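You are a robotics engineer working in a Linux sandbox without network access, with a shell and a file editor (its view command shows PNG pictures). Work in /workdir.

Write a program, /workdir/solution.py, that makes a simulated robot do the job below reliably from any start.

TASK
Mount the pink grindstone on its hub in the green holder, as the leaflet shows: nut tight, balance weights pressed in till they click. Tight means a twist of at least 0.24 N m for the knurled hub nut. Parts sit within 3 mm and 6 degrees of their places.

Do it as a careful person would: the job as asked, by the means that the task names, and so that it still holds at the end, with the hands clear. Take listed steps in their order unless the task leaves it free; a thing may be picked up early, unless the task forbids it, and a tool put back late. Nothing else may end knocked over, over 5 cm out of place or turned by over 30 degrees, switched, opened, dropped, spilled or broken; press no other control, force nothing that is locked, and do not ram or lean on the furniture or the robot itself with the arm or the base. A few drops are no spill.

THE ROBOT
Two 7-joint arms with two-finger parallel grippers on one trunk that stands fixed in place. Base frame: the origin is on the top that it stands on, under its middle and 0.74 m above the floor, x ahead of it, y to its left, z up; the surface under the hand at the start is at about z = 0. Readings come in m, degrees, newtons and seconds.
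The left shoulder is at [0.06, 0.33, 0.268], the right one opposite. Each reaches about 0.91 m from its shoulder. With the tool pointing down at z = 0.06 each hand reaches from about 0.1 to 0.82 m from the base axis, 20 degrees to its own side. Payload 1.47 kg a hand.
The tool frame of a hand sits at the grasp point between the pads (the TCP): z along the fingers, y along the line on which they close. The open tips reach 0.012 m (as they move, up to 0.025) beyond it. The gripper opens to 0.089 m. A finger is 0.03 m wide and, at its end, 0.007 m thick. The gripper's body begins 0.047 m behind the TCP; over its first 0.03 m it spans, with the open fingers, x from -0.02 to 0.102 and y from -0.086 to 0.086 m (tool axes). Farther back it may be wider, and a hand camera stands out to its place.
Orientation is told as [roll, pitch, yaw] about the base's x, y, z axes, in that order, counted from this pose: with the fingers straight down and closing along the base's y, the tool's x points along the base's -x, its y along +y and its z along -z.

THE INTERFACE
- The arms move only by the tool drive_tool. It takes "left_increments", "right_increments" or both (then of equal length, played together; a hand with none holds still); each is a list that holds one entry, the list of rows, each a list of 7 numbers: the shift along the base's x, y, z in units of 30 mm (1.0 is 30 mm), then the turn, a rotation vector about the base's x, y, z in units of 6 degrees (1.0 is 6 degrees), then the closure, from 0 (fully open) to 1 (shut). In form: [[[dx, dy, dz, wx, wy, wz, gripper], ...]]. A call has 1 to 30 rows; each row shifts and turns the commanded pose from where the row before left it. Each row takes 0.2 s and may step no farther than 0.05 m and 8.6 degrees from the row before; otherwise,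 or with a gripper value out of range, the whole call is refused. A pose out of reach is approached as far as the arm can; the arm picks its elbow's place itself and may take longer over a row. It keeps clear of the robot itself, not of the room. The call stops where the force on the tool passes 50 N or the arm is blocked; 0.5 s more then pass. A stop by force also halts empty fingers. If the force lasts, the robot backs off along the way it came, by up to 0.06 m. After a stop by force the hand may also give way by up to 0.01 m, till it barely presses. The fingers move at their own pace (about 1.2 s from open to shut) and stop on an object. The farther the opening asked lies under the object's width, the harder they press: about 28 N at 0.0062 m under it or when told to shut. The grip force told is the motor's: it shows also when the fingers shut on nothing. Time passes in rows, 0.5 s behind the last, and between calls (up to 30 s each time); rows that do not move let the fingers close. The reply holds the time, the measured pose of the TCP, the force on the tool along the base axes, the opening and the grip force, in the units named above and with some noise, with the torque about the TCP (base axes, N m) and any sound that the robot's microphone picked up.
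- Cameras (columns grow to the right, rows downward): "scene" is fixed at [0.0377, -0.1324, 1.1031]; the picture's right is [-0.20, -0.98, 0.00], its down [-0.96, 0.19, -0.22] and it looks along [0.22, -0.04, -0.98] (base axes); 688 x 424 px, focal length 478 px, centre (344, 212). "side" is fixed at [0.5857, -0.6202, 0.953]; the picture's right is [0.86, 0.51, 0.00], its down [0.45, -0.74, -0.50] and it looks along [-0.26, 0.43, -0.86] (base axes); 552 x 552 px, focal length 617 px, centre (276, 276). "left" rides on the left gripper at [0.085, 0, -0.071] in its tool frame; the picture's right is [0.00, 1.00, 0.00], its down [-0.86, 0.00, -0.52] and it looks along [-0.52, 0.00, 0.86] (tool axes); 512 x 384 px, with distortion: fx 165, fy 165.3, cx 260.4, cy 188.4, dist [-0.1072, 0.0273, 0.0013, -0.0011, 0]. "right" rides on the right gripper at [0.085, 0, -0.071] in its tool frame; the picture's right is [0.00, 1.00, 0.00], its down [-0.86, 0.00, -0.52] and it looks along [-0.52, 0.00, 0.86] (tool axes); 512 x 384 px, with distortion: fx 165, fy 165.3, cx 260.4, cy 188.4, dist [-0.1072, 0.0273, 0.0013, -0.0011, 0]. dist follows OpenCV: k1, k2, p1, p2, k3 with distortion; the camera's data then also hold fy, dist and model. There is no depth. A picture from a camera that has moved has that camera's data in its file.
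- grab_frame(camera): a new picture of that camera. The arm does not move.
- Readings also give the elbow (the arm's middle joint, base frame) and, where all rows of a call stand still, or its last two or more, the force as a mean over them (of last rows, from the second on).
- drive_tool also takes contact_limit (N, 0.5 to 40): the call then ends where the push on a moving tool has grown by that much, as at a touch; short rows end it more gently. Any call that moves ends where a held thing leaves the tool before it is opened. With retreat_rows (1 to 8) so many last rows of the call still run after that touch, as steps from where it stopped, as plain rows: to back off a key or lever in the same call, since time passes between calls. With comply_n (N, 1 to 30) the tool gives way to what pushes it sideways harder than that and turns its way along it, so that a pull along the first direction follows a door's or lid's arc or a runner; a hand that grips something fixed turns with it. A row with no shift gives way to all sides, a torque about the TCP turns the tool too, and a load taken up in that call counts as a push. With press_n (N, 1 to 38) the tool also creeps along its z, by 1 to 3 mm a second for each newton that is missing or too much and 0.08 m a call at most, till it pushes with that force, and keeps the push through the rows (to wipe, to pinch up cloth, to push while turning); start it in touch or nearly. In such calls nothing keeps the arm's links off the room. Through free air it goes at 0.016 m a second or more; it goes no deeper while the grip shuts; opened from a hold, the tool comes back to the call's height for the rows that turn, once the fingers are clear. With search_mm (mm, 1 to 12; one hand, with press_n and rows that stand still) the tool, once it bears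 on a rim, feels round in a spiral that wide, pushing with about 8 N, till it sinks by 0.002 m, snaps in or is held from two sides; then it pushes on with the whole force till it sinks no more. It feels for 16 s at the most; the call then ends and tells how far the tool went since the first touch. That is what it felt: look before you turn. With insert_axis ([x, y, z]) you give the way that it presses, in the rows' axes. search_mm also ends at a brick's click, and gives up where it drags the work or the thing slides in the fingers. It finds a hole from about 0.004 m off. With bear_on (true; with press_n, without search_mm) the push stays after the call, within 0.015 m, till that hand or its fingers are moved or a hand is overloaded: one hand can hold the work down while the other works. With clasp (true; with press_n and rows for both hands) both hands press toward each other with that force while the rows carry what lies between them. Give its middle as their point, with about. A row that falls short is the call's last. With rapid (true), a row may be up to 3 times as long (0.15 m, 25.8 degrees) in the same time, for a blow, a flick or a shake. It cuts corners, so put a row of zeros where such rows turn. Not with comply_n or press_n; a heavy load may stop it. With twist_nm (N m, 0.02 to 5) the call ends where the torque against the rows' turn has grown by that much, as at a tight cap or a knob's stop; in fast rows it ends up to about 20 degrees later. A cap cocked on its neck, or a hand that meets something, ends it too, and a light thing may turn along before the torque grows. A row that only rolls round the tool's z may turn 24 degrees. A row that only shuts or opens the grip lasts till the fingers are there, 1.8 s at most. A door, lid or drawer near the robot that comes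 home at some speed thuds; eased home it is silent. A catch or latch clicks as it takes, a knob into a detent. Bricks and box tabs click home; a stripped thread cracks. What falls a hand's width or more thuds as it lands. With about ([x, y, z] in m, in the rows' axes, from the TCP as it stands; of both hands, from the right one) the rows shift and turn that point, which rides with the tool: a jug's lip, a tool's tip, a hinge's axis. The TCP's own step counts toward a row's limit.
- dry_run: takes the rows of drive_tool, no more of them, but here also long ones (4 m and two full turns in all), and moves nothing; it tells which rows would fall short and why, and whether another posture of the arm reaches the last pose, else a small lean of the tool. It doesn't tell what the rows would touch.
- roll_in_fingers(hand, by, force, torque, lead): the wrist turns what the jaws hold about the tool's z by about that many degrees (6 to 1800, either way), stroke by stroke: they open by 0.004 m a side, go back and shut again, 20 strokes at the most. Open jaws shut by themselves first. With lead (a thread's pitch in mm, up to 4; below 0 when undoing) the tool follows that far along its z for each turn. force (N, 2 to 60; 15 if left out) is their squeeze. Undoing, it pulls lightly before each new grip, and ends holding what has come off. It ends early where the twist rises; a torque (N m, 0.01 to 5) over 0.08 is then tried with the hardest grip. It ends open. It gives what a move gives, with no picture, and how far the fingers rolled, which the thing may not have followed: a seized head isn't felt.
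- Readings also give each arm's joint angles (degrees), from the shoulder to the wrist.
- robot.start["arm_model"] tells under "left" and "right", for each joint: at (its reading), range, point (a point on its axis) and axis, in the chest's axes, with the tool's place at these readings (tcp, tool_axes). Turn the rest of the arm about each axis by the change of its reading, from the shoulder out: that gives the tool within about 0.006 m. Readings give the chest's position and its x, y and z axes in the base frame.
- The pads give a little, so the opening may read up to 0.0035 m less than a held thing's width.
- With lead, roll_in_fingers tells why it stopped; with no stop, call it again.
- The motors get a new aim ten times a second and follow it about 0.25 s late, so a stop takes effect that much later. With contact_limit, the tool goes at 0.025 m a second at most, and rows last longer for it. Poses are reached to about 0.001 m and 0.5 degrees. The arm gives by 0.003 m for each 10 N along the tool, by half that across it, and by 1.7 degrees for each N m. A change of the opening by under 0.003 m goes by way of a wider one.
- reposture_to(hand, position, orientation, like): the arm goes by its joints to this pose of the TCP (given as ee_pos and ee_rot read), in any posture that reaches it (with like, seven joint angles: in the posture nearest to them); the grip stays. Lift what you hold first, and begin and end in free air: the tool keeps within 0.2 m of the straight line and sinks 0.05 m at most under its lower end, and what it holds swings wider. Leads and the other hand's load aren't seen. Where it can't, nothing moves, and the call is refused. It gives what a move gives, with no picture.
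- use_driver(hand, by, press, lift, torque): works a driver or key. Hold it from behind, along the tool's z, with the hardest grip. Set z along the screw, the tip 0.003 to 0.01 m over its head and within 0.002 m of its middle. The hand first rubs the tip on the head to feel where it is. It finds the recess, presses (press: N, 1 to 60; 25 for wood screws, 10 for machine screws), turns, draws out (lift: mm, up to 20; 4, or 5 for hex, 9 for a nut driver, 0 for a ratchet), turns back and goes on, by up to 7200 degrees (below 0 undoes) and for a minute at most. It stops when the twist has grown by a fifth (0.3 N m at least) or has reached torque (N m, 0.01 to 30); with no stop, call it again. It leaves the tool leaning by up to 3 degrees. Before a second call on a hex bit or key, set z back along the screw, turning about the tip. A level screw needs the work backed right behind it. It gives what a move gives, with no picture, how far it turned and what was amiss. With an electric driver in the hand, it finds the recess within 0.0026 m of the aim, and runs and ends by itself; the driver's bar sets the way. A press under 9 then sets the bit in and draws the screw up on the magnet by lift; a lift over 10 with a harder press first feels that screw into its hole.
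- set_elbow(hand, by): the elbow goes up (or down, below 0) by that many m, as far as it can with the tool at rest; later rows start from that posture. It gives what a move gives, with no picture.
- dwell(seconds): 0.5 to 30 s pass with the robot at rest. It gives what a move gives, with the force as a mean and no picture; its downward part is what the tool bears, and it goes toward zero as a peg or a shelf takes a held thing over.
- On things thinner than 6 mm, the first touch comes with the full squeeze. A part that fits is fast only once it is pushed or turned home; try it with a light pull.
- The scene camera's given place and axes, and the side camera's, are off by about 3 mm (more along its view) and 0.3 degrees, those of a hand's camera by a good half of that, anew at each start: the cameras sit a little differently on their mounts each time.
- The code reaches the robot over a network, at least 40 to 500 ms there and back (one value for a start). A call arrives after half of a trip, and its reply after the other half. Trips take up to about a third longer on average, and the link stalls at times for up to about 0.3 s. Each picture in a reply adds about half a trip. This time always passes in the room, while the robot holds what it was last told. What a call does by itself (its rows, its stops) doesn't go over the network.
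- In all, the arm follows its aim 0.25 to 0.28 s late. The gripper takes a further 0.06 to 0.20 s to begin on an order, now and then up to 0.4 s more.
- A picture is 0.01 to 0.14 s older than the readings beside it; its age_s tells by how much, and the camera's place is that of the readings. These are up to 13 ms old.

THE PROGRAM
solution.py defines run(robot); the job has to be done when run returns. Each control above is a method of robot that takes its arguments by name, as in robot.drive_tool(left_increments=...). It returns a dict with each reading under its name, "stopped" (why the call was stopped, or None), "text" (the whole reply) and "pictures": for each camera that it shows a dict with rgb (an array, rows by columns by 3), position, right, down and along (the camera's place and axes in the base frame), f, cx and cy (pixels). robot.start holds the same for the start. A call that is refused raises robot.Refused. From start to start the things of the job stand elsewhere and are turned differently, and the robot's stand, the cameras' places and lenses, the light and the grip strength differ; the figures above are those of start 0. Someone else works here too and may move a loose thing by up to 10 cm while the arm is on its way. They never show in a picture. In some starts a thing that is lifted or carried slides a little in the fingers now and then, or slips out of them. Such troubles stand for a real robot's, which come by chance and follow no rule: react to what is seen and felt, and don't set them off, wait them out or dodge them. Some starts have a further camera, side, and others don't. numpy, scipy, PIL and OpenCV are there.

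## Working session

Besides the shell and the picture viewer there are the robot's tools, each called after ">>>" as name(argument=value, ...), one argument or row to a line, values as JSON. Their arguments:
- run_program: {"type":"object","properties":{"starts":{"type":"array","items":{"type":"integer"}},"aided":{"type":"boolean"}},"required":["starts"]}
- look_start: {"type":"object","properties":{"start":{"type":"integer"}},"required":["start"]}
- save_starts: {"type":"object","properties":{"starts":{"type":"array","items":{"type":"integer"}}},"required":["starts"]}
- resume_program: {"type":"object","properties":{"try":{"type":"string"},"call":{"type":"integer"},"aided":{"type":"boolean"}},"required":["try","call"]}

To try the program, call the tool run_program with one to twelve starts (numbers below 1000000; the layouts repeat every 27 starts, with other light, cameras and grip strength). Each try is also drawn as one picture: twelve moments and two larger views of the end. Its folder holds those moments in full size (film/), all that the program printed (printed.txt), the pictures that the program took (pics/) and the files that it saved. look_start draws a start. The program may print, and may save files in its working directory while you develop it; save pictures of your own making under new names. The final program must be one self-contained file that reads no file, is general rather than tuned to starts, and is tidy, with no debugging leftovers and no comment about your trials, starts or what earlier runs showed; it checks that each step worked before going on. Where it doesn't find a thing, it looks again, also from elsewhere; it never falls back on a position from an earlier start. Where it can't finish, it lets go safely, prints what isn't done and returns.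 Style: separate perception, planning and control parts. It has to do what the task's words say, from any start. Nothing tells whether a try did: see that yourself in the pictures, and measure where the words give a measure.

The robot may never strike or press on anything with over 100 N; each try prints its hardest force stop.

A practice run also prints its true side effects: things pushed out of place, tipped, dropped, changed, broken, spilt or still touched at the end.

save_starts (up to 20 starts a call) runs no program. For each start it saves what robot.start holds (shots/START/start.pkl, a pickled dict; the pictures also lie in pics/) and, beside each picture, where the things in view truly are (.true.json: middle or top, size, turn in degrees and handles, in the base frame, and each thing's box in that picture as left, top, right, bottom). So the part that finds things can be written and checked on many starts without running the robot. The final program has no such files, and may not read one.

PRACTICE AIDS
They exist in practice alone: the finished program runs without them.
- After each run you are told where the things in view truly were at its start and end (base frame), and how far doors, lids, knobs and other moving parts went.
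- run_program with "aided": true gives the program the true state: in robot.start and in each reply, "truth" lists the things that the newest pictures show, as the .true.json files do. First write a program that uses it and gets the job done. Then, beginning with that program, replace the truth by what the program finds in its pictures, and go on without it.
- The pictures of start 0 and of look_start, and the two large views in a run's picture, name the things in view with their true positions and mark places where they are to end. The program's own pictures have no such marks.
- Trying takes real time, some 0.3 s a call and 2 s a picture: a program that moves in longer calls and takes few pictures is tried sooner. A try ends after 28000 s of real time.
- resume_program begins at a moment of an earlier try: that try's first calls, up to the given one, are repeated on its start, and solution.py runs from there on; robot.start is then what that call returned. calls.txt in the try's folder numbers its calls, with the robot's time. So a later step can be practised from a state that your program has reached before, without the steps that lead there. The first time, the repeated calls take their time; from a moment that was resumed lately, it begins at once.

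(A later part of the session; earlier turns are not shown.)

```bash
cd /workdir && cat src/p5_planning*
```

```text
# ======================================================================================
# Planning: grips, postures and ways that keep clear of everything else
# ======================================================================================

YAWS = np.arange(0.0, 360.0, 15.0)
PITCHES = (0, 15, -15, 30, -30, 45, -45)
CARRY_HEIGHT = STUD_TOP + 0.022
CRADLE_HEIGHT = STUD_TOP + 0.038
JAW_ROOM = 0.014
LIFT_OFF = 0.008
MOST_MOVED = 0.14
NUDGE_RISE, NUDGE_WAY = 0.07, 0.055
CRADLE_PITCH = 33.0
# How high the fingertips may meet the stone (see Cradle), each with a cost.
CRADLE_TOUCHES = ((-0.009, 0.0), (-0.005, 1.0), (0.007, 4.5))
FIXTURE_SIZES = {"crate": (0.103, 0.15, 0.103, 0.014), "block": (0.0625, 0.017, 0.011, 0.003),
                 "board": (0.08, 0.03, 0.006, 0.003)}


def part_spheres(part):
    """Points all over a part."""
    points = []
    for radius, bottom, top in part.shape.sections:
        for circle in spaced(0, radius, 0.012)[1:]:
            around = heading(spaced(0, 360, np.degrees((0.004 if circle == radius else 0.012) / circle))[1:])
            points += [around * circle + height * UP
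                       for height in (spaced(bottom, top, 0.016) if circle == radius else [top])]
    return spheres(np.vstack(points) @ part.frame.T + part.foot, 0.0)


def stand_spheres(part):
    """The rest or the peg that a part lies on."""
    around = 0.026 * heading(YAWS) if part.kind == "stone" else 0.008 * heading(YAWS[::3])
    return spheres(part.foot + np.vstack([around - 0.008 * UP, 0.3 * around]), 0.008)


def slab_spheres(place, half_x, half_y, top, radius):
    step = max(0.008, 2 * radius)
    return spheres(place.to_base(lattice(spaced(-half_x, half_x, step), spaced(-half_y, half_y, step),
                                         spaced(0, top, 0.05)[1:])), radius)


@dataclass
class Bench:
    """All that is known of the bench; `phantoms` looked like parts, but could not be taken up."""
    holder: Place
    leaflet: Place
    posts: list
    parts: list = field(default_factory=list)
    fixtures: dict = field(default_factory=dict)
    stands: list = field(default_factory=list)
    phantoms: list = field(default_factory=list)
    surveyed: bool = False

    def loose(self, kind=None):
        return [part for part in self.parts if not part.mounted and kind in (None, part.kind)]

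    def stack(self, kind=None):
        return [part for part in self.parts if part.mounted and kind in (None, part.kind)]

    def unmounted(self, kind):
        return COUNTS[kind] - len(self.stack(kind))

    def misses(self, kind):
        return len(self.loose(kind)) < self.unmounted(kind)

    def beneath(self, part):
        """The mounted parts that a loose part lies on."""
        if level_gap(part.foot, self.holder.origin) < 0.012:
            return self.stack()
        return self.stack("stone") if part.lying and part.ground > STONE_SEAT else []

    def note(self, found):
        """Takes in newly seen loose parts; one too many of a kind counts only if it can be a known one, moved."""
        def gap(first, second):
            return level_gap(first.middle, second.middle) if first.kind == second.kind else np.inf

        unseen = [part for part in self.loose() if all(gap(part, new) > 0.012 for new in found)]
        found = sorted(found, key=lambda new: min((gap(part, new) for part in self.loose()), default=1.0) > 0.012)
        self.parts = self.stack() + unseen
        for new in found:
            if not self.misses(new.kind):
                moved = min(unseen, key=partial(gap, new), default=None)
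                if moved is None or gap(moved, new) > MOST_MOVED:
                    continue
                unseen.remove(moved)
                self.parts.remove(moved)
            self.parts.append(new)
            if abs(new.foot[2] - STAND_HEIGHTS.get(new.kind, np.inf)) < 0.002:
                stand = stand_spheres(new)
                self.stands = [old for old in self.stands if level_gap(old[0], stand[0]) > 0.005] + [stand]

    def bounds(self):
        corners = self.holder.to_base(lattice(BENCH_DEPTH, BENCH_WIDTH, [0.0]))
        return corners.min(axis=0), corners.max(axis=0)

    def open_at(self, points):
        """Where neither the leaflet, nor the robot, nor the crate takes up the bench."""
        local = self.leaflet.to_local(points)
        free = self.covers(points, 0.02) & ((local[..., 0] < 0) | (np.abs(local[..., 1]) > LEAFLET_WIDTH / 2 + 0.01))
        for post in self.posts:
            free &= level_gap(points, post) > 0.078
        if crate := self.fixtures.get("crate"):
            free &= np.any(np.abs(crate.to_local(points)[..., :2]) > np.add(FIXTURE_SIZES["crate"][:2], 0.04), axis=-1)
        return free

    def levels(self, kind, points):
        """The heights at which a loose part may rest, each with where that is."""
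        aside = level_gap(points, self.holder.origin)
        nearest = COLLAR_HALF if kind == "blotter" else PLATE_HALF
        yield 0.0, np.abs(self.holder.to_local(points)[..., :2]).max(axis=-1) > nearest
        if kind in STAND_HEIGHTS:
            yield STAND_HEIGHTS[kind], aside > PLATE_HALF
        if self.stack("stone"):
            yield UPPER_BLOTTER_SEAT, (aside > SHAPES["flange"].radius + 0.004) & (aside < SHAPES["stone"].radius)

    def covers(self, points, margin):
        local = self.holder.to_local(points)
        return ((local[..., 0] > BENCH_DEPTH[0] + margin) & (local[..., 0] < BENCH_DEPTH[1] - margin)
                & (local[..., 1] > BENCH_WIDTH[0] + margin) & (local[..., 1] < BENCH_WIDTH[1] - margin))

    def wall_room(self, points):
        """Distance from the walls behind and to the right, and from the things on the next bench."""
        local = self.holder.to_local(points)
        return np.min([BENCH_DEPTH[1] - local[..., 0], local[..., 1] - BENCH_WIDTH[0],
                       BENCH_WIDTH[1] + 0.3 - local[..., 1]], axis=0)

    def obstacles(self, without=()):
        sheet = lattice(spaced(-LEAFLET_WIDTH / 2, LEAFLET_WIDTH / 2, 0.02), spaced(0, LEAFLET_LENGTH, 0.02))
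        collar = slab_spheres(self.holder, COLLAR_HALF, COLLAR_HALF, COLLAR_TOP, 0.0)
        rows = [MAST, spheres(self.leaflet.to_base(leaflet_points(*sheet.T)), 0.014),
                slab_spheres(self.holder, PLATE_HALF, PLATE_HALF, PLATE_TOP, 0.0),
                collar[level_gap(collar[:, :3], self.holder.origin) > 0.021],
                spheres(self.holder.to_base(lattice([-0.044, 0.044], [-0.044, 0.044], [PLATE_TOP])), 0.007)]
        rows += [slab_spheres(place, *FIXTURE_SIZES[name]) for name, place in self.fixtures.items()]
        if not self.surveyed:
            blanket = lattice(spaced(*BENCH_DEPTH, 0.04), spaced(*BENCH_WIDTH, 0.04), [0.055])
            rows.append(spheres(self.holder.to_base(blanket + np.outer(blanket[:, 0] > 0.2, 0.045 * UP)), 0.02))
        return np.vstack(rows + self.stands + [part_spheres(part) for part in self.parts if part not in without])


@dataclass
class Stance:
    """A pose of a hand in free air, with the arm's posture there."""
    hand: str
    position: np.ndarray
    rotation: np.ndarray
    joints: np.ndarray
    cost: float = 0.0


@dataclass
class Cradle:
    """How both hands hold the stone, which is too wide for one: the open fingers slope in towards it.

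    `touch` is the height of the fingertips' corners over the stone's underside. Below zero the stone
    lies on the fingers; above zero, for where there is no room beneath, they clasp its side.
    On the way to the holder the whole hold turns by `swing`.
    """
    opening: float
    touch: float
    bearings: dict
    swing: float = 0.0

    @property
    def half_angle(self):
        return np.degrees(np.arcsin(self.opening / SHAPES["stone"].grip_width))

    @property
    def underlap(self):
        return max(-self.touch, 0) * np.tan(np.radians(CRADLE_PITCH))

    @property
    def free_gap(self):
        return self.underlap + 0.005

    def pose(self, hand, foot, gap):
        """A hand's pose at `gap` from a stone."""
        bearing = self.bearings[hand]
        rotation = tool_rotation(CRADLE_PITCH, bearing)
        reach = SHAPES["stone"].radius * np.cos(np.radians(self.half_angle)) - self.underlap + gap
        corner = [FINGER_HALF, 0.0, tip_depth(self.opening)]
        return foot + reach * heading(bearing) + self.touch * UP - rotation @ corner, rotation


def carried(foot, height=CARRY_HEIGHT):
    """The point over a place at the height at which parts are carried."""
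    return foot * [1, 1, 0] + height * UP


def backing(rotations, rise):
    """The way back along the fingers that raises the hand by so much."""
    return rotations[..., 2] * rise / np.minimum(rotations[..., 2:, 2], -0.4)


def pitch_of(held):
    """The tool's pitch at which a held part is upright."""
    return np.degrees(np.arctan2(held.axis[0], -held.axis[2]))


def held_part(kind, pitch, across, height):
    """A part in the tool's axes: its axis meets the fingers' ends at `across`, at `height` over its foot."""
    axis, width = tool_rotation(pitch, 0.0).T @ UP, SHAPES[kind].grip_width
    return Part(kind, np.array([across, 0.0, tip_depth(width)]) - height * axis, axis, span=width)


def grips(part):
    """Ways to hold a part such that it can be mounted from there, each with a cost."""
    if part.kind == "weight":
        # Near the fingers' side, and leaning away from it: the nut stands right beside the hole.
        for lean, side in itertools.product((45, 35) if part.lying else (0, 15, 28, 40), (1, -1)):
            across = FINGER_HALF - 0.005 / np.cos(np.radians(lean))
            sink = (FINGER_HALF + across) * np.sin(np.radians(lean))
            height = 0.0125 if part.lying else max(0.0105, 0.002 + sink)
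            yield held_part("weight", side * lean, side * across, height), 0 if part.lying else (lean / 22) ** 2
        return
    if part.kind == "nut" and part.lying:
        yield from ((held_part("nut", pitch, 0.0, 0.004), 0) for pitch in (45, -45, 35, -35))
        return
    fallen_card = part.kind == "blotter" and part.fallen
    if fallen_card and part.lean < 8:
        # The pads ride over card that lies flat; the fingers' bare corners, which stand farther apart, catch its edge.
        for pitch, cost in ((55, 0.0), (45, 0.3), (35, 3.0), (-35, 3.0)):
            held = held_part("blotter", pitch, -np.sign(pitch) * FINGER_HALF, -0.0008)
            ahead = tool_rotation(pitch, 0.0).T @ [-0.0022 * np.sign(pitch), 0.0, 0.0]
            yield replace(held, foot=held.foot + ahead, span=held.span - 0.0015), cost
        return
    lowest = {"hub": 0.029, "flange": 0.0025, "nut": 0.005, "blotter": -min(0.004, part.foot[2] - 0.0003)}[part.kind]
    holds = [(pitch, -0.009 * np.clip(pitch / 30, -1, 1), (pitch / 25) ** 2) for pitch in PITCHES]
    holds += [(side * pitch, -side * 0.0105, 1.5) for pitch in (0, 15) for side in (1, -1) if fallen_card]
    for pitch, across, cost in holds:
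        height = lowest + (FINGER_HALF - abs(across)) * np.sin(np.radians(abs(pitch)))
        yield held_part(part.kind, pitch, across, height), cost


def end_grips(part):
    """Ways to hold a lying part from end to end, near a corner of the fingers."""
    inset, length = 0.53 * part.shape.radius, part.shape.height
    for side, end in itertools.product((1, -1), repeat=2):
        foot = np.array([side * (FINGER_HALF - inset), -end * length / 2, tip_depth(length) - inset])
        yield Part(part.kind, foot, np.array([0.0, end, 0.0]), span=length), 2.5


def section_grips(part, section, lean):
    """Ways to hold a toppled part across one of its sections, such that it can be set down with the given lean."""
    shape, across = part.shape, spaced(-0.0105, 0.0105, 0.0015)[:, None]
    radius, bottom, top = section
    middle, tip = (bottom + top) / 2, tip_depth(2 * radius)
    # The fingers' corners stay over the bench in both poses, and over a wider section beneath.
    floors = [(rest, shape.rest_height(rest) + middle * np.cos(np.radians(rest))) for rest in (part.lean, lean)]
    leans, rooms = np.transpose(floors + [(0.0, middle - bottom - 0.002)] * (radius < shape.radius))
    for slant, side in itertools.product(PITCHES, (1, -1)):
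        pitch = side * ((part.lean + lean) / 2 + slant)
        tilts = np.radians(pitch - side * leans)
        camera_heights = rooms + CAMERA_IN_TOOL[0] * np.sin(tilts) + (tip - CAMERA_IN_TOOL[2]) * np.cos(tilts)
        if np.cos(tilts).min() < 0.3 or camera_heights[:2].min() < 0.03:
            continue
        sinks = FINGER_HALF * np.abs(np.sin(tilts)) + across * np.sin(tilts)
        depths = np.minimum(((rooms - 0.0015 - sinks) / np.cos(tilts)).min(axis=1), 0.008)
        best, axis = np.argmax(depths - 0.1 * np.abs(across[:, 0])), tool_rotation(pitch, 0.0).T @ UP
        if depths[best] > -0.2 * (top - bottom):
            foot = np.array([across[best, 0], 0.0, tip - depths[best]]) - middle * axis
            yield Part(part.kind, foot, axis, span=2 * radius), (slant / 25) ** 2 - 400 * min(depths[best], 0)


def bench_grips(part, lean):
    """Ways to hold a toppled part, only to set it down elsewhere with the given lean."""
    if lean == round(part.lean) == 90:
        yield from end_grips(part)
    for section in sorted({part.shape.sections[part.shape.gripped], max(part.shape.sections)}):
        yield from section_grips(part, section, lean)


def pick_rotations(part, held):
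    """Tool axes with which a part that lies as it does comes to be held in the given way."""
    if abs(held.axis[1]) > 0.7:
        return np.array([tool_rotation(pitch, azimuth(part.axis * held.axis[1]) - 90) for pitch in PITCHES])
    yaws = azimuth(part.axis) + np.array([0.0, 180.0] if part.lying else [0.0, 180.0, 15.0, 195.0, -15.0, 165.0])
    return part.frame @ tool_rotation(pitch_of(held), yaws if 10 < part.lean < 170 else YAWS)


def crowding(clearance, least=0.002):
    """The cost of passing close to something."""
    return np.where(clearance < least, np.inf, 3 * np.exp(-np.maximum(clearance - least, 0) / 0.005))


class Planner:
    def __init__(self, chains, bench):
        self.chains, self.bench = chains, bench
        self.columns = np.vstack([chain.column for chain in chains.values()])

    def supposing(self, gone, come=()):
        """A planner for the bench as it will be when some parts have gone from it and others have come."""
        parts = [part for part in self.bench.parts if part not in gone] + list(come)
        return Planner(self.chains, replace(self.bench, parts=parts))

    def obstacles(self, without=()):
        return np.vstack([self.bench.obstacles(without), self.columns])

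    def obstacles_round_stack(self):
        obstacles = self.obstacles([part for part in self.bench.parts
                                    if level_gap(part.middle, self.bench.holder.origin) < 0.03])
        return obstacles[level_gap(obstacles[:, :3], self.bench.holder.origin) > 0.045]

    def arm_spheres(self, hand, joints):
< truncated lines 308-362 >
... np.maximum(strain, high_strain) + crowding(room, least) + (np.abs(high - low).max(axis=1) / 50) ** 4
        return [Stance(hand, *entry) for entry in zip(positions + ways, rotations, high, costs) if entry[-1] < 8]

    def placings(self, hand, held, seats):
        """Stances above the seats (foot and tool yaw) from which a held part can be set down upright."""
        feet, yaws = (np.array(column) for column in zip(*seats))
        rotations, width = tool_rotation(pitch_of(held), yaws), held.span
        return self.stances(hand, feet - rotations @ held.foot, rotations, carried(feet) - feet,
                            hand_boxes(width, width + JAW_ROOM), self.obstacles_round_stack())

    def pickings(self, hand, part, held):
        """Stances from which a hand can go straight down to grip a part in the given way."""
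        rotations, width = pick_rotations(part, held), held.span
        obstacles = self.obstacles([part] + self.bench.beneath(part))
        among = partial(self.stances, hand, part.foot - rotations @ held.foot, rotations,
                        backing(rotations, max(CARRY_HEIGHT - part.foot[2], 0.05)), hand_boxes(width, width + JAW_ROOM))
        if (stances := among(obstacles, held)) or part.kind != "blotter":
            return stances
        # If need be, the fingertips come down on the board or the plate that a fallen blotter lies on.
        higher = obstacles[obstacles[:, 2] + obstacles[:, 3] > PLATE_TOP + 0.001]
        return [replace(stance, cost=stance.cost + 5) for stance in among(higher, held)]

    def settings(self, places, hand, held):
        """Stances from which a held part can be set down, for the first few of the places (with costs) that suit."""
        options = ([replace(stance, cost=stance.cost + cost) for stance in self.pickings(hand, place, held)]
                   for place, cost in places)
        return [stance for stances in itertools.islice(filter(None, options), 3) for stance in stances]

    def picking(self, part, ways, onward=None, spoilt=()):
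        """The best stance above a part and which of the ways to grip it from there, or None.

        `onward` gives for a hand and a grip the stances that the part may go to; `spoilt` are stances that failed.
        """
        best = None
        for (held, grip_cost), hand in itertools.product(sorted(ways, key=lambda way: way[1]), HANDS):
            if best is not None and best[0].cost <= grip_cost + 0.1:
                break
            stances = [replace(stance, cost=stance.cost + 4 * failures) for stance in self.pickings(hand, part, held)
                       if (failures := sum(alike(stance, bad) for bad in spoilt)) < 2]
            later = [stance.cost for stance in onward(hand, held)] if stances and onward else [0.0]
            if stances and later:
                stance = cheapest(stances)
                stance.cost += grip_cost + min(later)
                if best is None or stance.cost < best[0].cost:
                    best = stance, held
        return best

    def pressings(self, point, yaws, opening):
        """Stances over the stack from which the fingertips can go straight down to a point."""
        positions = np.tile(point + tip_depth(opening) * UP, (len(yaws), 1))
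        return [stance for hand in HANDS for stance in self.stances(
            hand, positions, tool_rotation(0.0, yaws), carried(point) + 0.01 * UP - point,
            hand_boxes(opening, opening + JAW_ROOM), self.obstacles_round_stack())]

    def nudgings(self, part):
        """A way on which a hemmed-in part gets more room, and stances from which a fingertip comes down to push it.

        The fingertip goes behind the part, or into a ring's bore; failing that, onto it.
        """
        shape, obstacles = part.shape, self.obstacles([part])
        tops = obstacles[:, 2] + obstacles[:, 3]
        hemming = obstacles[(tops > part.ground + 0.003) & (tops < 0.25)] * [1, 1, 0, 1]
        ways, higher = NUDGE_WAY * heading(YAWS[::2]), obstacles[tops > part.middle[2]]
        room = sum(sphere_gaps(spheres(part.middle * [1, 1, 0] + share * ways, 0.0), hemming) for share in (0.4, 1, 2))
        offsets = (0.0, 0.02) if shape.bore > 0.01 else (-FINGER_HALF - max(shape.radius, shape.height / 2), 0.0)
        rotations = np.vstack([turn(lean * heading(side)) @ tool_rotation(0.0, side + YAWS[::6]) for lean, side in
                               lattice([15, 38, 55], azimuth(ways[room.argmax()]) + spaced(20, 160, 35))])
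        lowest_edges = -np.sign(rotations[:, 2].round(3)) * [FINGER_HALF, 0.007, tip_depth(0.0)]
        tips = np.einsum("nij,nj->ni", rotations, lowest_edges)
        for offset, way in itertools.product(offsets, ways[np.argsort(-room)[:7]]):
            passed = np.vstack([higher, higher[level_gap(higher[:, :3], part.middle) < 0.12] - np.append(way, 0.0)])
            if stances := [replace(stance, cost=stance.cost + 8 * abs(stance.rotation[2, 1])) for hand in HANDS
                           for stance in self.stances(hand, part.middle + offset * unit(way) - tips, rotations,
                                                      backing(rotations, NUDGE_RISE), hand_boxes(0.0, 0.0), passed)]:
                return way, stances
        return None, []

    def later_effort(self, part, ways, onward=None):
        """The cost of taking up a part in one of the given ways once the stone is on the hub."""
        stone = Part("stone", self.bench.holder.origin + STONE_SEAT * UP, mounted=True)
        planner = self.supposing(self.bench.loose("stone") + self.bench.stack("stone"), [stone])
        plan = planner.picking(part, ways, onward)
        return plan[0].cost if plan else np.inf

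    def handy_places(self, kind, lean, onward=None):
        """A part as it would rest with a lean at spots with room all round, and the cost of going on from each."""
        spots = self.bench.holder.to_base(lattice(spaced(-0.16, 0.1, 0.02), spaced(-0.3, 0.4, 0.02), [0.0]))
        obstacles = self.obstacles()
        room = sphere_gaps(spheres(spots, 0.0), obstacles[obstacles[:, 2] < 0.25] * [1, 1, 0, 1])
        way = level_gap(spots, self.bench.holder.origin)
        merit = np.minimum(room, 0.09) - 0.1 * way - (way < 0.17)
        places = []
        for _ in range(7):
            spot = spots[merit.argmax()]
            merit[level_gap(spots, spot) < 0.07] -= 1
            places += resting_poses(kind, spot, lean, 45.0)
        courses = [([(held, cost + 2) for held, cost in grips(places[0])], onward and cache(onward))]
        if lean:
            next_lean = 90 if lean == 180 else 0
            courses.append((list(bench_grips(places[0], next_lean)),
                            cache(partial(self.settings, self.handy_places(kind, next_lean, onward)))))
        efforts = [min(self.later_effort(place, *course) for course in courses) for place in places]
        return [(places[index], efforts[index]) for index in np.argsort(efforts) if np.isfinite(efforts[index])]

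    def swing(self, stance, centre, angle, opening):
        """The easier of the two turns by an angle about the vertical through a centre, or None."""
        boxes, obstacles, costs = hand_boxes(opening, opening + JAW_ROOM), self.obstacles_round_stack(), {}
        for whole in (angle, -angle):
            joints, costs[whole] = stance.joints[None], 0.0
            for rotation in turn(np.outer(np.linspace(0, whole, 8), UP))[:, None]:
                pose = centre + rotation @ (stance.position - centre), rotation @ stance.rotation
                joints, strain = self.chains[stance.hand].solve(*pose, joints)
                room = self.clearance(stance.hand, *pose, joints, boxes, obstacles)
                costs[whole] = max(costs[whole], (strain + crowding(room))[0])
        best = min(costs, key=costs.get)
        return best if costs[best] < 6 else None

    def outlooks(self, hand, eyes, pitches, opening, yaws=YAWS):
        """Stances that put the hand's camera at one of the given places, the first ones for choice."""
        found = []
        for rank, eye in enumerate(eyes):
            rotations = np.vstack([tool_rotation(pitch, yaws) for pitch in pitches])
            stances = self.stances(hand, eye - rotations @ CAMERA_IN_TOOL, rotations, np.zeros(3),
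                                   hand_boxes(opening, opening), self.obstacles(), least=0.012)
            found += [replace(stance, cost=stance.cost + 0.5 * rank) for stance in stances]
            if found and cheapest(found).cost < 0.5 * (rank + 1):
                break
        return found

    def rests(self, hand):
        """Stances high up round the shoulder, with the arm drawn in more or less."""
        radii, bearings = lattice([0.27, 0.19], np.arange(-120.0, 121.0, 20.0)).T
        positions = self.chains[hand].shoulder + radii[:, None] * heading(bearings) + np.outer(0.31 - radii, UP)
        return self.stances(hand, positions, tool_rotation(0.0, bearings + 180), np.zeros(3),
                            hand_boxes(0.0, FULL_OPENING), self.obstacles(), least=0.03)

    def routes(self, start, goal, opening, held, others):
        """Lists of stances by which an arm gets to a goal with room to spare, the shortest first."""
        hand, chain = goal.hand, self.chains[goal.hand]
        obstacles, boxes = np.vstack([self.obstacles(), others]), hand_boxes(opening, opening)
        nodes, checked = [start, goal], {}

        def clear(first, second):
            if (first, second) not in checked:
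                joints = sweep([nodes[first].joints, nodes[second].joints])
                positions, rotations, _, _ = chain.forward(joints)
                room = self.clearance(hand, positions, rotations, joints, boxes, obstacles, held)
                checked[first, second] = room.min() >= min(0.015, room[0] - 0.003 if first == 0 else 1,
                                                           room[-1] - 0.003 if second == 1 else 1)
            return checked[first, second]

        if clear(0, 1):
            yield [goal]
        for end, rise in itertools.product((start, goal), (0.05, 0.12, 0.2)):
            joints, strain = chain.solve(end.position[None] + rise * UP, end.rotation[None], end.joints[None])
            if np.isfinite(strain[0]):
                nodes.append(Stance(hand, end.position + rise * UP, end.rotation, joints[0]))
        nodes += self.rests(hand)[::3]
        lengths = [[60 + np.abs(a.joints - b.joints) @ [1, 1, 1, 1, 0.5, 0.5, 0.3] for b in nodes] for a in nodes]
        ways = [(0, *vias, 1) for count in (1, 2, 3) for vias in itertools.permutations(range(2, len(nodes)), count)]
        for way in sorted(ways, key=lambda way: sum(lengths[a][b] for a, b in zip(way, way[1:]))):
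            if all(clear(a, b) for a, b in zip(way, way[1:])):
                yield [nodes[index] for index in way[1:]]

    def cradle_costs(self, cradle, foot, obstacles):
        """The cost of holding the stone at a place, for each pair of the cradle's bearings."""
        boxes, top = hand_boxes(cradle.opening, cradle.opening), carried(foot, CRADLE_HEIGHT)
        costs, links = [], []
        for hand in HANDS:
            joints, strain = self.postures(hand, *cradle.pose(hand, top, cradle.free_gap))
            room = np.inf
            for share, gap in ((1.0, cradle.free_gap), (0.4, cradle.free_gap), (0.0, cradle.free_gap), (0.0, 0.0)):
                positions, rotations = cradle.pose(hand, foot + share * (top - foot), gap)
                joints, more = self.chains[hand].solve(positions, rotations, joints)
                straight_wrist = np.clip((22 - joints[:, 5]) / 14, 0, None) ** 2
                strain = np.maximum(strain, more + straight_wrist)
                room = np.minimum(room, self.clearance(hand, positions, rotations, joints, boxes, obstacles))
            costs.append(strain + crowding(room))
            links.append(self.chains[hand].links(joints))
        between = np.array([[sphere_gaps(left, right).min() for right in links[1]] for left in links[0]])
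        return costs[0][:, None] + costs[1] + crowding(between / 4)

    def cradling(self, stone, spoilt=()):
        """The best way to take the stone to the holder between both hands, or None."""
        bearings = np.arange(0.0, 181.0, 5.0)
        seat = self.bench.holder.origin + (STONE_SEAT - 0.006) * UP
        best, best_cost = None, 17.0
        for (touch, extra), opening in itertools.product(CRADLE_TOUCHES, (0.085, 0.068, 0.052)):
            if best_cost < extra + 1.5:
                break
            cradle = Cradle(opening, touch, {"left": bearings, "right": bearings + 180})
            stance_angle = cradle.half_angle - np.abs(bearings[:, None] - bearings) / 2
            taking = (self.cradle_costs(cradle, stone.foot, self.obstacles([stone])) + extra
                      + np.where(stance_angle > 10, (np.maximum(32 - stance_angle, 0) / 12) ** 2, np.inf)
                      + np.abs(bearings[:, None] - bearings) / 20)
            for bad in spoilt:
                taking[np.abs(bearings - bad.bearings["left"]) < 12] += 4
            passing, setting = (
                np.pad(self.cradle_costs(cradle, foot, self.obstacles(self.bench.stack() + [stone])), len(bearings),
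                       constant_values=np.inf) for foot in (carried((stone.foot + seat) / 2, CRADLE_HEIGHT), seat))
            for steps in range(-14, 15):
                half, whole = (slice(len(bearings) + lag, 2 * len(bearings) + lag) for lag in (steps // 2, steps))
                costs = taking + 0.1 * passing[half, half] + setting[whole, whole] + abs(steps) / 7
                if costs.min() < best_cost:
                    left, right = bearings[list(np.unravel_index(costs.argmin(), costs.shape))]
                    best = Cradle(opening, touch, {"left": left, "right": right + 180}, 5.0 * steps)
                    best_cost = costs.min()
        return best

    def stance_at(self, hand, position, rotation):
        return Stance(hand, position, rotation, self.postures(hand, position[None], rotation[None])[0][0])


def sphere_gaps(first, second):
    """For each of the first spheres, the gap to the nearest of the second."""
    return (cdist(first[:, :3], second[:, :3]) - second[:, 3]).min(axis=1) - first[:, 3]


def sweep(postures):
    """Postures along straight ways of the joints from one to the next."""
    return np.vstack([np.linspace(a, b, 3 + int(np.abs((b - a) * [1, 1, 1, 1, 0.6, 0.6, 0.3]).max() / 4))
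                      for a, b in zip(postures, postures[1:])])


def cheapest(stances):
    return min(stances, key=lambda stance: stance.cost)


def by_cost(stances, joints):
    """The stances in order of cost, with the way there from the given postures of the arms."""
    return sorted(stances, key=lambda stance: stance.cost + np.abs(stance.joints - joints[stance.hand]).max() / 300)


def alike(first, second):
    return first.hand == second.hand and np.trace(first.rotation.T @ second.rotation) > 2.8
```

```bash
cd /workdir && cat src/p6_control*
```

```text
# ======================================================================================
# Control: the robot's moves and readings
# ======================================================================================

ROW_SECONDS, ROW_SHIFT, ROW_TURN, MOST_ROWS = 0.2, 0.03, 6.0, 30
LOST_TOUCH = "the held thing left the tool"


def eased(count):
    """Shares of a way, row by row, that start and end gently and then rest for a row."""
    share = np.append(np.arange(1, count + 1) / count, 1.0)
    return share * share * (3 - 2 * share)


class Rig:
    """The robot with its latest readings."""

    def __init__(self, robot):
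        self.robot, self.state = robot, robot.start
        self.chains = {hand: Chain(robot.start, hand) for hand in HANDS}
        self.asked_opening = {hand: self.opening(hand) for hand in HANDS}
        self.mounts = {hand: self.mount(hand, robot.start["pictures"][hand]) for hand in HANDS}
        self.mount_errors, self.bench_colours = {}, {}
        self.sounds = []

    def position(self, hand):
        return np.array(self.state[hand + "_ee_pos"])

    def rotation(self, hand):
        return Rotation.from_euler("xyz", self.state[hand + "_ee_rot"], degrees=True).as_matrix() @ TOOL_DOWN

    def pose(self, hand):
        return self.position(hand), self.rotation(hand)

    def opening(self, hand):
        return float(np.clip(self.state[hand + "_gripper_width"], 0, FULL_OPENING))

    def grip_force(self, hand):
        return self.state[hand + "_gripper_force"]

    def force(self, hand):
        return np.array(self.state[hand + "_contact_force"])

    def joints(self):
        return {hand: np.array(self.state[hand + "_joint angles"]) for hand in HANDS}

    def stance(self, hand):
        return Stance(hand, *self.pose(hand), self.joints()[hand])

    def call(self, control, **arguments):
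        """Calls a control, keeps its readings and sounds, and gives its reply."""
        reply = getattr(self.robot, control)(**arguments)
        self.state = {**self.state, **reply}
        self.sounds += [line for line in reply["text"].splitlines() if line.startswith("heard")]
        return reply

    def mount(self, hand, picture):
        """The place and the axes of a hand's camera in the tool's axes."""
        position, rotation = self.pose(hand)
        return np.array([picture["position"] - position] + [picture[axis] for axis in CAMERA_AXES]) @ rotation

    def view(self, camera, picture):
        if camera in HANDS:
            position, rotation = self.pose(camera)
            offset, *axes = self.mounts[camera] @ rotation.T
            picture = {**picture, **dict(zip(CAMERA_AXES, axes)), "position": position + offset}
        links = np.vstack([MAST] + [np.vstack([self.chains[hand].column, self.chains[hand].links(joints)[0]])
                                    for hand, joints in self.joints().items()])
        hands = [(*self.pose(hand), hand_boxes(self.opening(hand), self.opening(hand))) for hand in HANDS]
        view = View(camera, picture, links, hands, self.bench_colours.get(camera))
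        self.bench_colours[camera] = view.bench_colour
        view.remount(self.mount_errors.get(camera, np.zeros(6)))
        return view

    def look(self, *cameras):
        """New views, taken with the arms at rest."""
        self.rest()
        return [self.view(camera, self.call("grab_frame", camera=camera)["pictures"][camera]) for camera in cameras]

    def rest(self, seconds=0.5):
        self.call("dwell", seconds=seconds)

    def rows(self, hand, positions, rotations):
        """The rows that take a hand from where it is through the given poses."""
        positions = np.vstack([self.position(hand), positions])
        rotations = np.concatenate([self.rotation(hand)[None], rotations])
        turns = Rotation.from_matrix(rotations[1:] @ rotations[:-1].transpose(0, 2, 1)).as_rotvec(degrees=True)
        closure = np.full(len(turns), 1 - self.asked_opening[hand] / FULL_OPENING)
        return np.column_stack([np.diff(positions, axis=0) / ROW_SHIFT, turns / ROW_TURN, closure]).tolist()

    def follow(self, paths, **options):
        """Takes each hand along its path of poses; gives the reason if that was stopped."""
        rows = {hand: self.rows(hand, *path) for hand, path in paths.items()}
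        for first in range(0, len(next(iter(rows.values()))), MOST_ROWS):
            batch = {hand + "_increments": [rows[hand][first:first + MOST_ROWS]] for hand in rows}
            stopped = self.call("drive_tool", **batch, **options)["stopped"]
            if stopped:
                return stopped
        return None

    def line(self, hand, position, rotation, shares):
        start, axes = self.pose(hand)
        twist = np.zeros(3) if rotation is None else Rotation.from_matrix(rotation @ axes.T).as_rotvec(degrees=True)
        return start + np.outer(shares, position - start), turn(np.outer(shares, twist)) @ axes

    def move(self, hand, position, rotation=None, speed=0.1, **options):
        """A straight move that starts and ends gently."""
        angle = 0.0 if rotation is None else Rotation.from_matrix(rotation @ self.rotation(hand).T).magnitude()
        count = max(np.linalg.norm(position - self.position(hand)) / (speed * ROW_SECONDS), np.degrees(angle) / 4.5)
        return self.follow({hand: self.line(hand, position, rotation, eased(int(count) + 2))}, **options)

    def align(self, hand, position, rotation, speed=0.1, **options):
        """A move, and further ones that take out what the arm has lagged behind."""
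        for _ in range(3):
            stopped = self.move(hand, position, rotation, speed, **options)
            if stopped or np.linalg.norm((position - self.position(hand)) * [1, 1, 0.6]) < 0.0008:
                break
        return stopped

    def shift(self, hand, way, **options):
        return self.move(hand, self.position(hand) + way, **options)

    def move_both(self, ways, speed, **options):
        """Shifts both hands together, each by its own way."""
        shares = eased(int(max(map(np.linalg.norm, ways.values())) / (speed * ROW_SECONDS)) + 2)
        return self.follow({hand: self.line(hand, self.position(hand) + ways[hand], None, np.append(shares, 1.0))
                            for hand in HANDS}, **options)

    def carrying(self, centre, way, twist, speed):
        """The paths on which both hands move as one body that shifts by a way and turns about a centre."""
        shares = eased(int(max(np.linalg.norm(way) / (speed * ROW_SECONDS), np.linalg.norm(twist) / 2.5)) + 2)
        turns, centres = turn(np.outer(shares, twist)), centre + np.outer(shares, way)
        return {hand: (centres + turns @ (self.position(hand) - centre), turns @ self.rotation(hand)) for hand in HANDS}

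    def feel(self, hands, way, force, speed=0.008):
        """Moves hands at an even pace till a touch; gives the reason if that was stopped."""
        count = int(np.linalg.norm(way) / (speed * ROW_SECONDS)) + 1
        shares = np.arange(1, count + 1) / count
        paths = {hand: self.line(hand, self.position(hand) + way, None, shares) for hand in hands}
        return self.follow(paths, contact_limit=force)

    def stand(self, hand, count, **options):
        """Rows that do not move."""
        return self.follow({hand: self.line(hand, self.position(hand), None, np.ones(count))}, **options)

    def set_opening(self, hand, opening):
        opening = float(np.clip(opening, 0, FULL_OPENING))
        if abs(opening - self.asked_opening[hand]) > 1e-4:
            self.asked_opening[hand] = opening
            self.stand(hand, 1)

    def screw(self, hand, torque):
        """Rolls a nut down its thread till something stops it; tells whether that was the torque."""
        for _ in range(5):
            stopped = self.call("roll_in_fingers", hand=hand, by=1800, force=20, torque=torque,
                                lead=THREAD_LEAD_MM)["stopped"]
            if stopped:
                break
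        self.asked_opening[hand] = self.opening(hand)
        return "rose to the torque" in (stopped or "")

    def heard_click(self):
        """Whether a catch has snapped in, and not popped out again, since the sounds were cleared."""
        catches = [sound for sound in self.sounds if "snap" in sound or "pop" in sound]
        return bool(catches) and catches[-1].rfind("snap") > catches[-1].rfind("pop")

    def reaches(self, poses):
        """Whether the robot itself finds straight moves of the hands to their poses within its reach."""
        rows = {hand + "_increments": [self.rows(hand, *self.line(hand, *pose, np.linspace(0.1, 1, 10)))]
                for hand, pose in poses.items()}
        return "every row is in reach" in self.robot.dry_run(**rows)["text"]

    def reposture(self, stance):
        """Goes to a stance by the joints; tells whether the robot took that on."""
        hand = stance.hand
        angles = Rotation.from_matrix(stance.rotation @ TOOL_DOWN).as_euler("xyz", degrees=True)
        try:
            self.call("reposture_to", hand=hand, position=stance.position.tolist(),
                      orientation=angles.tolist(), like=stance.joints.tolist())
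        except self.robot.Refused:
            return False
        return True

    def feel_way(self, stance):
        """Takes the tool slowly along the way that the joints would make to a stance, till any touch."""
        joints = self.joints()[stance.hand]
        count = int(np.abs(stance.joints - joints).sum() / 2.5) + 2
        positions, rotations, _, _ = self.chains[stance.hand].forward(np.linspace(joints, stance.joints, count))
        positions += np.linspace(self.position(stance.hand) - positions[0], stance.position - positions[-1], count)
        self.follow({stance.hand: (positions, rotations)}, contact_limit=10)
        return True

    def is_at(self, stance):
        return (np.linalg.norm(self.position(stance.hand) - stance.position) < 0.005
                and alike(self.stance(stance.hand), stance))


class Pilot:
    """Takes the arms from stance to stance, and keeps track of what they hold."""

    def __init__(self, rig, planner):
        self.rig, self.planner = rig, planner
        self.held = dict.fromkeys(HANDS)
        self.last_felt, self.trail, self.slipped_kinds = rig.joints(), [], set()

    def reach(self, goal, other_stays=False):
        """Goes to a stance; tells whether the hand got there."""
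        hand, rig = goal.hand, self.rig
        for travel in (rig.reposture, rig.feel_way):
            idle = self.planner.arm_spheres(other(hand), rig.joints()[other(hand)])
            routes = self.planner.routes(rig.stance(hand), goal, rig.opening(hand), self.held[hand],
                                         idle if other_stays else idle[:0])
            for route in itertools.islice(routes, 6):
                swept = self.planner.arm_spheres(hand, sweep([stance.joints for stance in [rig.stance(hand)] + route]))
                if (other_stays or self.make_way(other(hand), swept)) and travel(route[0]):
                    for before, stance in zip(route, route[1:]):
                        self.check_hold(hand)
                        if not (rig.is_at(before) and travel(stance)):
                            break
                    self.check_hold(hand)
                    if rig.is_at(goal):
                        return True
                    break
        return False

    def reach_any(self, stances, other_stays=False):
        """Goes to the cheapest of the stances that can be reached; gives it, or None."""
        ranked = by_cost(stances, self.rig.joints())
        return next((stance for stance in ranked[:5] if self.reach(stance, other_stays)), None)

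    def holds(self, hand):
        """Whether the fingers still press on something as wide as the held part."""
        return abs(self.rig.opening(hand) - self.held[hand].span) < 0.0036 and self.rig.grip_force(hand) > 1.5

    def check_hold(self, hand):
        """If the held part is gone, keeps the tool's way from where it was last felt as its trail."""
        joints = self.rig.joints()[hand]
        if self.held[hand] and not self.holds(hand):
            self.trail = list(self.rig.chains[hand].forward(sweep([self.last_felt[hand], joints]))[0])
            self.slipped_kinds.add(self.held[hand].kind)
            raise Setback(f"the {self.held[hand].kind} slipped out of the {hand} hand")
        self.last_felt[hand] = joints

    def make_way(self, hand, needed):
        """Moves an idle arm aside if it is near the space that the other one needs; tells whether that is free."""
        def room(stance):
            return min(sphere_gaps(self.planner.arm_spheres(hand, stance.joints), needed).min(), 0.12)

        needed = np.vstack([needed, needed - [0, 0, 0.1, 0]])
        present = room(self.rig.stance(hand))
        if present < 0.05:
            self.reach_any([replace(rest, cost=rest.cost - 30 * room(rest)) for rest in self.planner.rests(hand)
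                            if room(rest) > max(present + 0.01, -0.02)], other_stays=True)
        return room(self.rig.stance(hand)) > -0.025
```

```bash
cd /workdir && sed -n 300,366p src/p5_planning.py; sed -n 305,318p src/p8_job.py
```

```text
        return np.vstack([self.bench.obstacles(without), self.columns])

    def obstacles_round_stack(self):
        obstacles = self.obstacles([part for part in self.bench.parts
                                    if level_gap(part.middle, self.bench.holder.origin) < 0.03])
        return obstacles[level_gap(obstacles[:, :3], self.bench.holder.origin) > 0.045]

    def arm_spheres(self, hand, joints):
        """Spheres that hold an arm and its hand in all the given postures."""
        chain = self.chains[hand]
        tcp, tool, _, _ = chain.forward(joints)
        rows = [spheres(tcp + tool @ centre, radius) for centre, radius in (
            ([0, 0, -0.01], 0.06), ([0, 0, -0.08], 0.085), ([0, 0, -0.15], 0.06), (CAMERA_IN_TOOL, 0.045))]
        return np.vstack(rows + [chain.links(joints).reshape(-1, 4)])

    def clearance(self, hand, positions, rotations, joints, boxes, obstacles, held=None):
        """For each pose, the least distance of arm, hand and held part from the obstacles."""
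        centres, halves = boxes.mean(axis=1), (boxes[:, 1] - boxes[:, 0]) / 2
        chain = self.chains[hand]
        apart = np.vstack([obstacles[level_gap(obstacles[:, :3], chain.shoulder) > 0.001],
                           spheres(self.chains[other(hand)].shoulder + np.outer([0.05, 0.2], UP), 0.14)])
        least = []
        for position, rotation, links in zip(positions, rotations, chain.links(joints)):
            local = (obstacles[:, :3] - position) @ rotation
            near = np.linalg.norm(local - [0, 0, -0.09], axis=1) - obstacles[:, 3] < 0.23
            local, radii = local[near], obstacles[near, 3]
            beyond = np.abs(local[:, None] - centres) - halves
            gaps = [np.linalg.norm(np.maximum(beyond, 0), axis=2).min(axis=1) - radii,
                    sphere_gaps(links, apart), self.bench.wall_room(links[:, :3]) - links[:, 3],
                    self.bench.wall_room(centres @ rotation.T + position) - 0.05]
            floors = position[2] + centres @ rotation[2] - halves @ np.abs(rotation[2])
            may_touch = (boxes[:, 0, 2] > -0.035) & (floors > -0.0015)
            gaps.append(floors + 0.05 * may_touch)
            if held is not None:
                along = (local - held.foot) @ held.axis
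                aside = np.linalg.norm(np.cross(local - held.foot, held.axis), axis=1)
                gaps += [np.hypot(np.maximum(aside - radius, 0), along - np.clip(along, bottom, top)) - radii + 0.0015
                         for radius, bottom, top in held.shape.sections]
            least.append(np.concatenate(gaps).min())
        return np.array(least)

    def postures(self, hand, positions, rotations):
        """For each pose the easiest posture, and its strain."""
        chain = self.chains[hand]
        seeds = chain.seed(positions, rotations)
        seeds = np.vstack([seeds, seeds * [1, 1, 1, 1, 1, 1, -1]])
        joints, strain = chain.solve(np.tile(positions, (2, 1)), np.tile(rotations, (2, 1, 1)), seeds)
        best = np.arange(len(positions)) + len(positions) * strain.reshape(2, -1).argmin(axis=0)
        return joints[best], strain[best]

    def stances(self, hand, positions, rotations, ways, boxes, obstacles, held=None, least=0.002):
        """The stances at `ways` from the poses from which the hand can go straight to them."""
        low, strain = self.postures(hand, positions, rotations)
        reached = np.isfinite(strain)
        if not reached.any():
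            return []
        positions, rotations, ways, low, strain = (
            values[reached] for values in (positions, rotations, ways + 0 * positions, low, strain))
        high, high_strain = self.chains[hand].solve(positions + ways, rotations, low)
        room = np.min([self.clearance(hand, positions + share * ways, rotations, low + share * (high - low),
                                      boxes, obstacles, held if share > 0.1 else None)
                       for share in ((0.0, 0.12, 0.25, 0.42, 0.6, 1.0) if ways.any() else (0.0,))], axis=0)
        costs = np.maximum(strain, high_strain) + crowding(room, least) + (np.abs(high - low).max(axis=1) / 50) ** 4
        return [Stance(hand, *entry) for entry in zip(positions + ways, rotations, high, costs) if entry[-1] < 8]

    def placings(self, hand, held, seats):
        """Stances above the seats (foot and tool yaw) from which a held part can be set down upright."""
            paths = rig.carrying(self.stone.foot, foot - self.stone.foot, swing * UP, speed)
            if not rig.reaches({hand: (places[-1], axes[-1]) for hand, (places, axes) in paths.items()}):
                raise Setback("the arms cannot both reach the stone's next place")
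            stopped = rig.follow(paths)
            self.stone = Part("stone", np.mean([part.moved(rig.rotation(hand), rig.position(hand)).foot
                                                for part, hand in zip(held, HANDS)], axis=0))
            if not stopped:
                return
            self.check_hold()
        raise Setback("the arms were stopped again and again while they carried the stone")

    def check_hold(self):
        """Renews the squeeze and measures how the stone lies between the hands."""
        felt = self.squeeze(3)
```

```bash
cd /workdir && cat src/p1_model.py | sed -n 150,329p; cat w/t93.py; cat w/build.sh; cat w/ed.py
```

```text
    def shape(self):
        return SHAPES[self.kind]

    @property
    def middle(self):
        return self.foot + self.axis * self.shape.height / 2

    @property
    def lean(self):
        return np.degrees(np.arctan2(level_gap(self.axis, 0), self.axis[2]))

    @property
    def lying(self):
        return self.lean > 45

    @property
    def on_stand(self):
        return self.lean < 8 and abs(self.foot[2] - STAND_HEIGHTS.get(self.kind, np.inf)) < 0.004

    @property
    def fallen(self):
        return self.lying or (self.kind in STAND_HEIGHTS and not self.on_stand)

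    @property
    def ground(self):
        """The height of its lowest point."""
        return self.foot[2] - self.shape.rest_height(self.lean)

    @property
    def frame(self):
        """The least rotation that takes the base's z to the part's axis."""
        return turn(heading(azimuth(self.axis) + 90) * self.lean)

    def moved(self, rotation, shift):
        return replace(self, foot=rotation @ self.foot + shift, axis=rotation @ self.axis)

    def flipped(self):
        """The part with its two ends swapped."""
        return replace(self, foot=self.foot + self.shape.height * self.axis, axis=-self.axis)

    def seen_from(self, rotation, origin):
        """The part in the axes of a tool."""
        return self.moved(rotation.T, -rotation.T @ origin)


@dataclass
class Place:
    """A spot on the bench with a direction."""
    origin: np.ndarray
    yaw: float

    def to_base(self, points):
        return np.asarray(points, float) @ turn(self.yaw * UP).T + self.origin

    def to_local(self, points):
        return (points - self.origin) @ turn(self.yaw * UP)


def leaflet_points(across, up):
    """Points of the sheet, in the axes of a Place at the middle of its lower edge."""
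    slope = np.radians(LEAFLET_SLOPE)
    return np.stack(np.broadcast_arrays(up * np.cos(slope), across, up * np.sin(slope)), axis=-1)


def spheres(points, radius):
    """Obstacles are rows of x, y, z and radius."""
    points = np.reshape(points, (-1, 3))
    return np.column_stack([points, np.broadcast_to(radius, len(points))])


FULL_OPENING = 0.0888
FINGER_HALF = 0.0155
CAMERA_IN_TOOL = np.array([0.085, 0.0, -0.071])
MAST = np.vstack([
    spheres(lattice(spaced(-0.10, 0.061, 0.02), [-0.017, 0.0, 0.017], [0.07, 0.088]), 0.016),
    spheres([0.0, 0.0, 0.025], 0.056),
    spheres(np.linspace([0.0, 0.0, 0.1], [-0.23, 0.0, 1.0], 26), 0.026)])


def tip_depth(opening):
    """How far the fingertips reach beyond the TCP."""
    return np.sqrt(0.055 ** 2 - (opening / 2 - 0.009) ** 2) - 0.03


def hand_boxes(narrow, wide):
    """Boxes (low and high corner, tool axes) that hold the hand at all openings in a range."""
    tip = tip_depth(np.clip(0.018, narrow, wide))
    inner, outer = narrow / 2, wide / 2
    finger = np.array([
        [[-FINGER_HALF, inner, tip - 0.011], [FINGER_HALF, outer + 0.007, tip]],
        [[-FINGER_HALF, inner, tip - 0.042], [FINGER_HALF, outer + 0.014, tip - 0.011]],
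        [[-0.02, inner, tip - 0.068], [0.02, outer + 0.032, tip - 0.042]],
        [[-0.02, 0.02, -0.11], [0.02, 0.055 + 0.7 * outer, tip - 0.062]]])
    mirrored = np.sort(finger * [1, -1, 1], axis=1)
    body = np.array([
        [[-0.039, -0.054, -0.15], [0.039, 0.054, -0.052]],
        [[-0.06, -0.03, -0.125], [-0.03, 0.03, -0.08]],
        [[0.03, -0.022, -0.11], [0.113, 0.022, -0.062]],
        [[-0.046, -0.046, -0.25], [0.046, 0.046, -0.15]]])
    return np.concatenate([finger, mirrored, body])


class Chain:
    """Kinematics of one arm; all methods work on many postures at once."""

    def __init__(self, start, hand):
        model = start["arm_model"][hand]
        axes, chest = np.array(start["chest axes"]), np.array(start["chest position"])
        self.reference = np.array(model["at"])
        self.limits = np.array(model["range"]).T
        self.points = np.array(model["point"]) @ axes + chest
        self.axes = unit(np.array(model["axis"]) @ axes)
        self.tcp = np.array(model["tcp"]) @ axes + chest
        self.tool = (np.array(model["tool_axes"]) @ axes).T
        self.shoulder = self.points[0]
        self.column = spheres(np.linspace(self.shoulder * [1, 1, 0], self.shoulder, 9),
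                              [0.066, 0.056, 0.056, 0.056, 0.056, 0.056, 0.06, 0.075, 0.09])

    def forward(self, joints):
        """TCP, tool axes, and a point and the axis of each joint."""
        angles = np.atleast_2d(joints) - self.reference
        rotation, shift = np.tile(np.eye(3), (len(angles), 1, 1)), np.zeros((len(angles), 3))
        points, axes = [], []
        for point, axis, angle in zip(self.points, self.axes, angles.T):
            points.append(rotation @ point + shift)
            axes.append(rotation @ axis)
            rotation = rotation @ turn(np.outer(angle, axis))
            shift = points[-1] - rotation @ point
        return (rotation @ self.tcp + shift, rotation @ self.tool,
                np.stack(points, axis=1), np.stack(axes, axis=1))

    def links(self, joints):
        """Spheres along the upper arm, the forearm and the wrist."""
        points = self.forward(joints)[2]
        spans = ((1, 3, [0.08] * 5), (3, 5, [0.08, 0.075, 0.065, 0.06, 0.06, 0.07]), (5, 6, [0.07, 0.05]))
        rows = []
        for first, last, radii in spans:
            for step, radius in enumerate(radii, 1):
                centre = points[:, first] + (points[:, last] - points[:, first]) * step / len(radii)
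                rows.append(spheres(centre, radius))
        return np.stack(rows, axis=1)

    def seed(self, positions, rotations):
        """Elbow-up postures that face the poses."""
        joints = np.tile([0.0, 0.0, 0.0, 110.0, 0.0, 70.0, 0.0], (len(positions), 1))
        wrists = positions - 0.25 * rotations[:, :, 2]
        joints[:, 0] = azimuth(wrists - self.shoulder) * np.sign(self.axes[0, 2])
        _, tool, _, axes = self.forward(joints)
        yaw = wrap(azimuth(rotations[:, :, 1]) - azimuth(tool[:, :, 1]))
        joints[:, 6] = yaw * np.sign(axes[:, 6, 2])
        return joints

    def solve(self, positions, rotations, joints):
        """Postures near the given ones that reach the poses, and the strain of each (inf: none)."""
        joints, mobility = joints.copy(), np.array([1.0, 1.0, 0.4, 1.0, 1.0, 1.0, 1.0])
        unsolved = np.arange(len(joints))
        for _ in range(30):
            tcp, tool, points, axes = self.forward(joints[unsolved])
            twist = Rotation.from_matrix(rotations[unsolved] @ tool.transpose(0, 2, 1)).as_rotvec()
            error = np.hstack([positions[unsolved] - tcp, 0.3 * twist])
            rates = np.concatenate([np.cross(axes, tcp[:, None] - points), 0.3 * axes], axis=2)
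            rates *= mobility[:, None]
            normal = rates.transpose(0, 2, 1) @ rates + 2e-4 * np.eye(6)
            step = np.degrees(rates @ np.linalg.solve(normal, error[..., None]))[..., 0] * mobility
            step /= np.maximum(1.0, np.abs(step).max(axis=1, keepdims=True) / 20)
            joints[unsolved] = np.clip(joints[unsolved] + step, self.limits[0] + 3, self.limits[1] - 3)
            unsolved = unsolved[np.linalg.norm(error, axis=1) > 3e-4]
            if not len(unsolved):
                break
        strain = self.strain(joints)
        strain[unsolved] = np.inf
        return joints, strain

    def strain(self, joints):
        """About 0 for an easy posture; 1 and more near a joint's end, twisted or stretched out."""
        room = np.minimum(joints - self.limits[0], self.limits[1] - joints)
        cramped = np.clip(1 - room / [30, 15, 30, 12, 30, 20, 30], 0, None) ** 2
        twisted = (joints[:, 2] / 70) ** 2 + (joints[:, 4] / 110) ** 2
        stretched = np.clip((55 - joints[:, 3]) / 15, 0, None) ** 2
        return 2.5 * cramped.sum(axis=1) + twisted + stretched

T93 = {'fails': 3, 'weights': 0}
_fi = Handler.feel_in
def _w(self, hand, seat, force, search_mm=3):
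    held = self.pilot.held[hand]
    if held.kind == 'weight' and T93['fails']:
        T93['fails'] -= 1
        print('FAKE fail')
        return False
    if held.kind == 'weight':
        T93['weights'] += 1
    if held.kind != 'weight' or T93['weights'] == 2:
        print('FAKE slide', held.kind)
        part = self.in_hand(hand); part.foot = part.foot + 0.005 * UP
        self.pilot.held[hand] = self.in_tool_axes(hand, part)
    return _fi(self, hand, seat, force, search_mm)
Handler.feel_in = _w
#!/bin/bash
cd /workdir; cat src/p[0-9]*.py "$@" > solution.py; python3 -m py_compile solution.py && wc -l solution.py
def sub(p,*pairs):
    p='/workdir/'+p;s=open(p).read()
    for a,b in zip(pairs[::2],pairs[1::2]):
        assert s.count(a)==1,(s.count(a),a)
        s=s.replace(a,b)
    open(p,'w').write(s)
def between(p,a,b,new):
    p='/workdir/'+p;s=open(p).read();i=s.index(a);j=s.index(b,i) if b else len(s)
    open(p,'w').write(s[:i]+new+s[j:])
```

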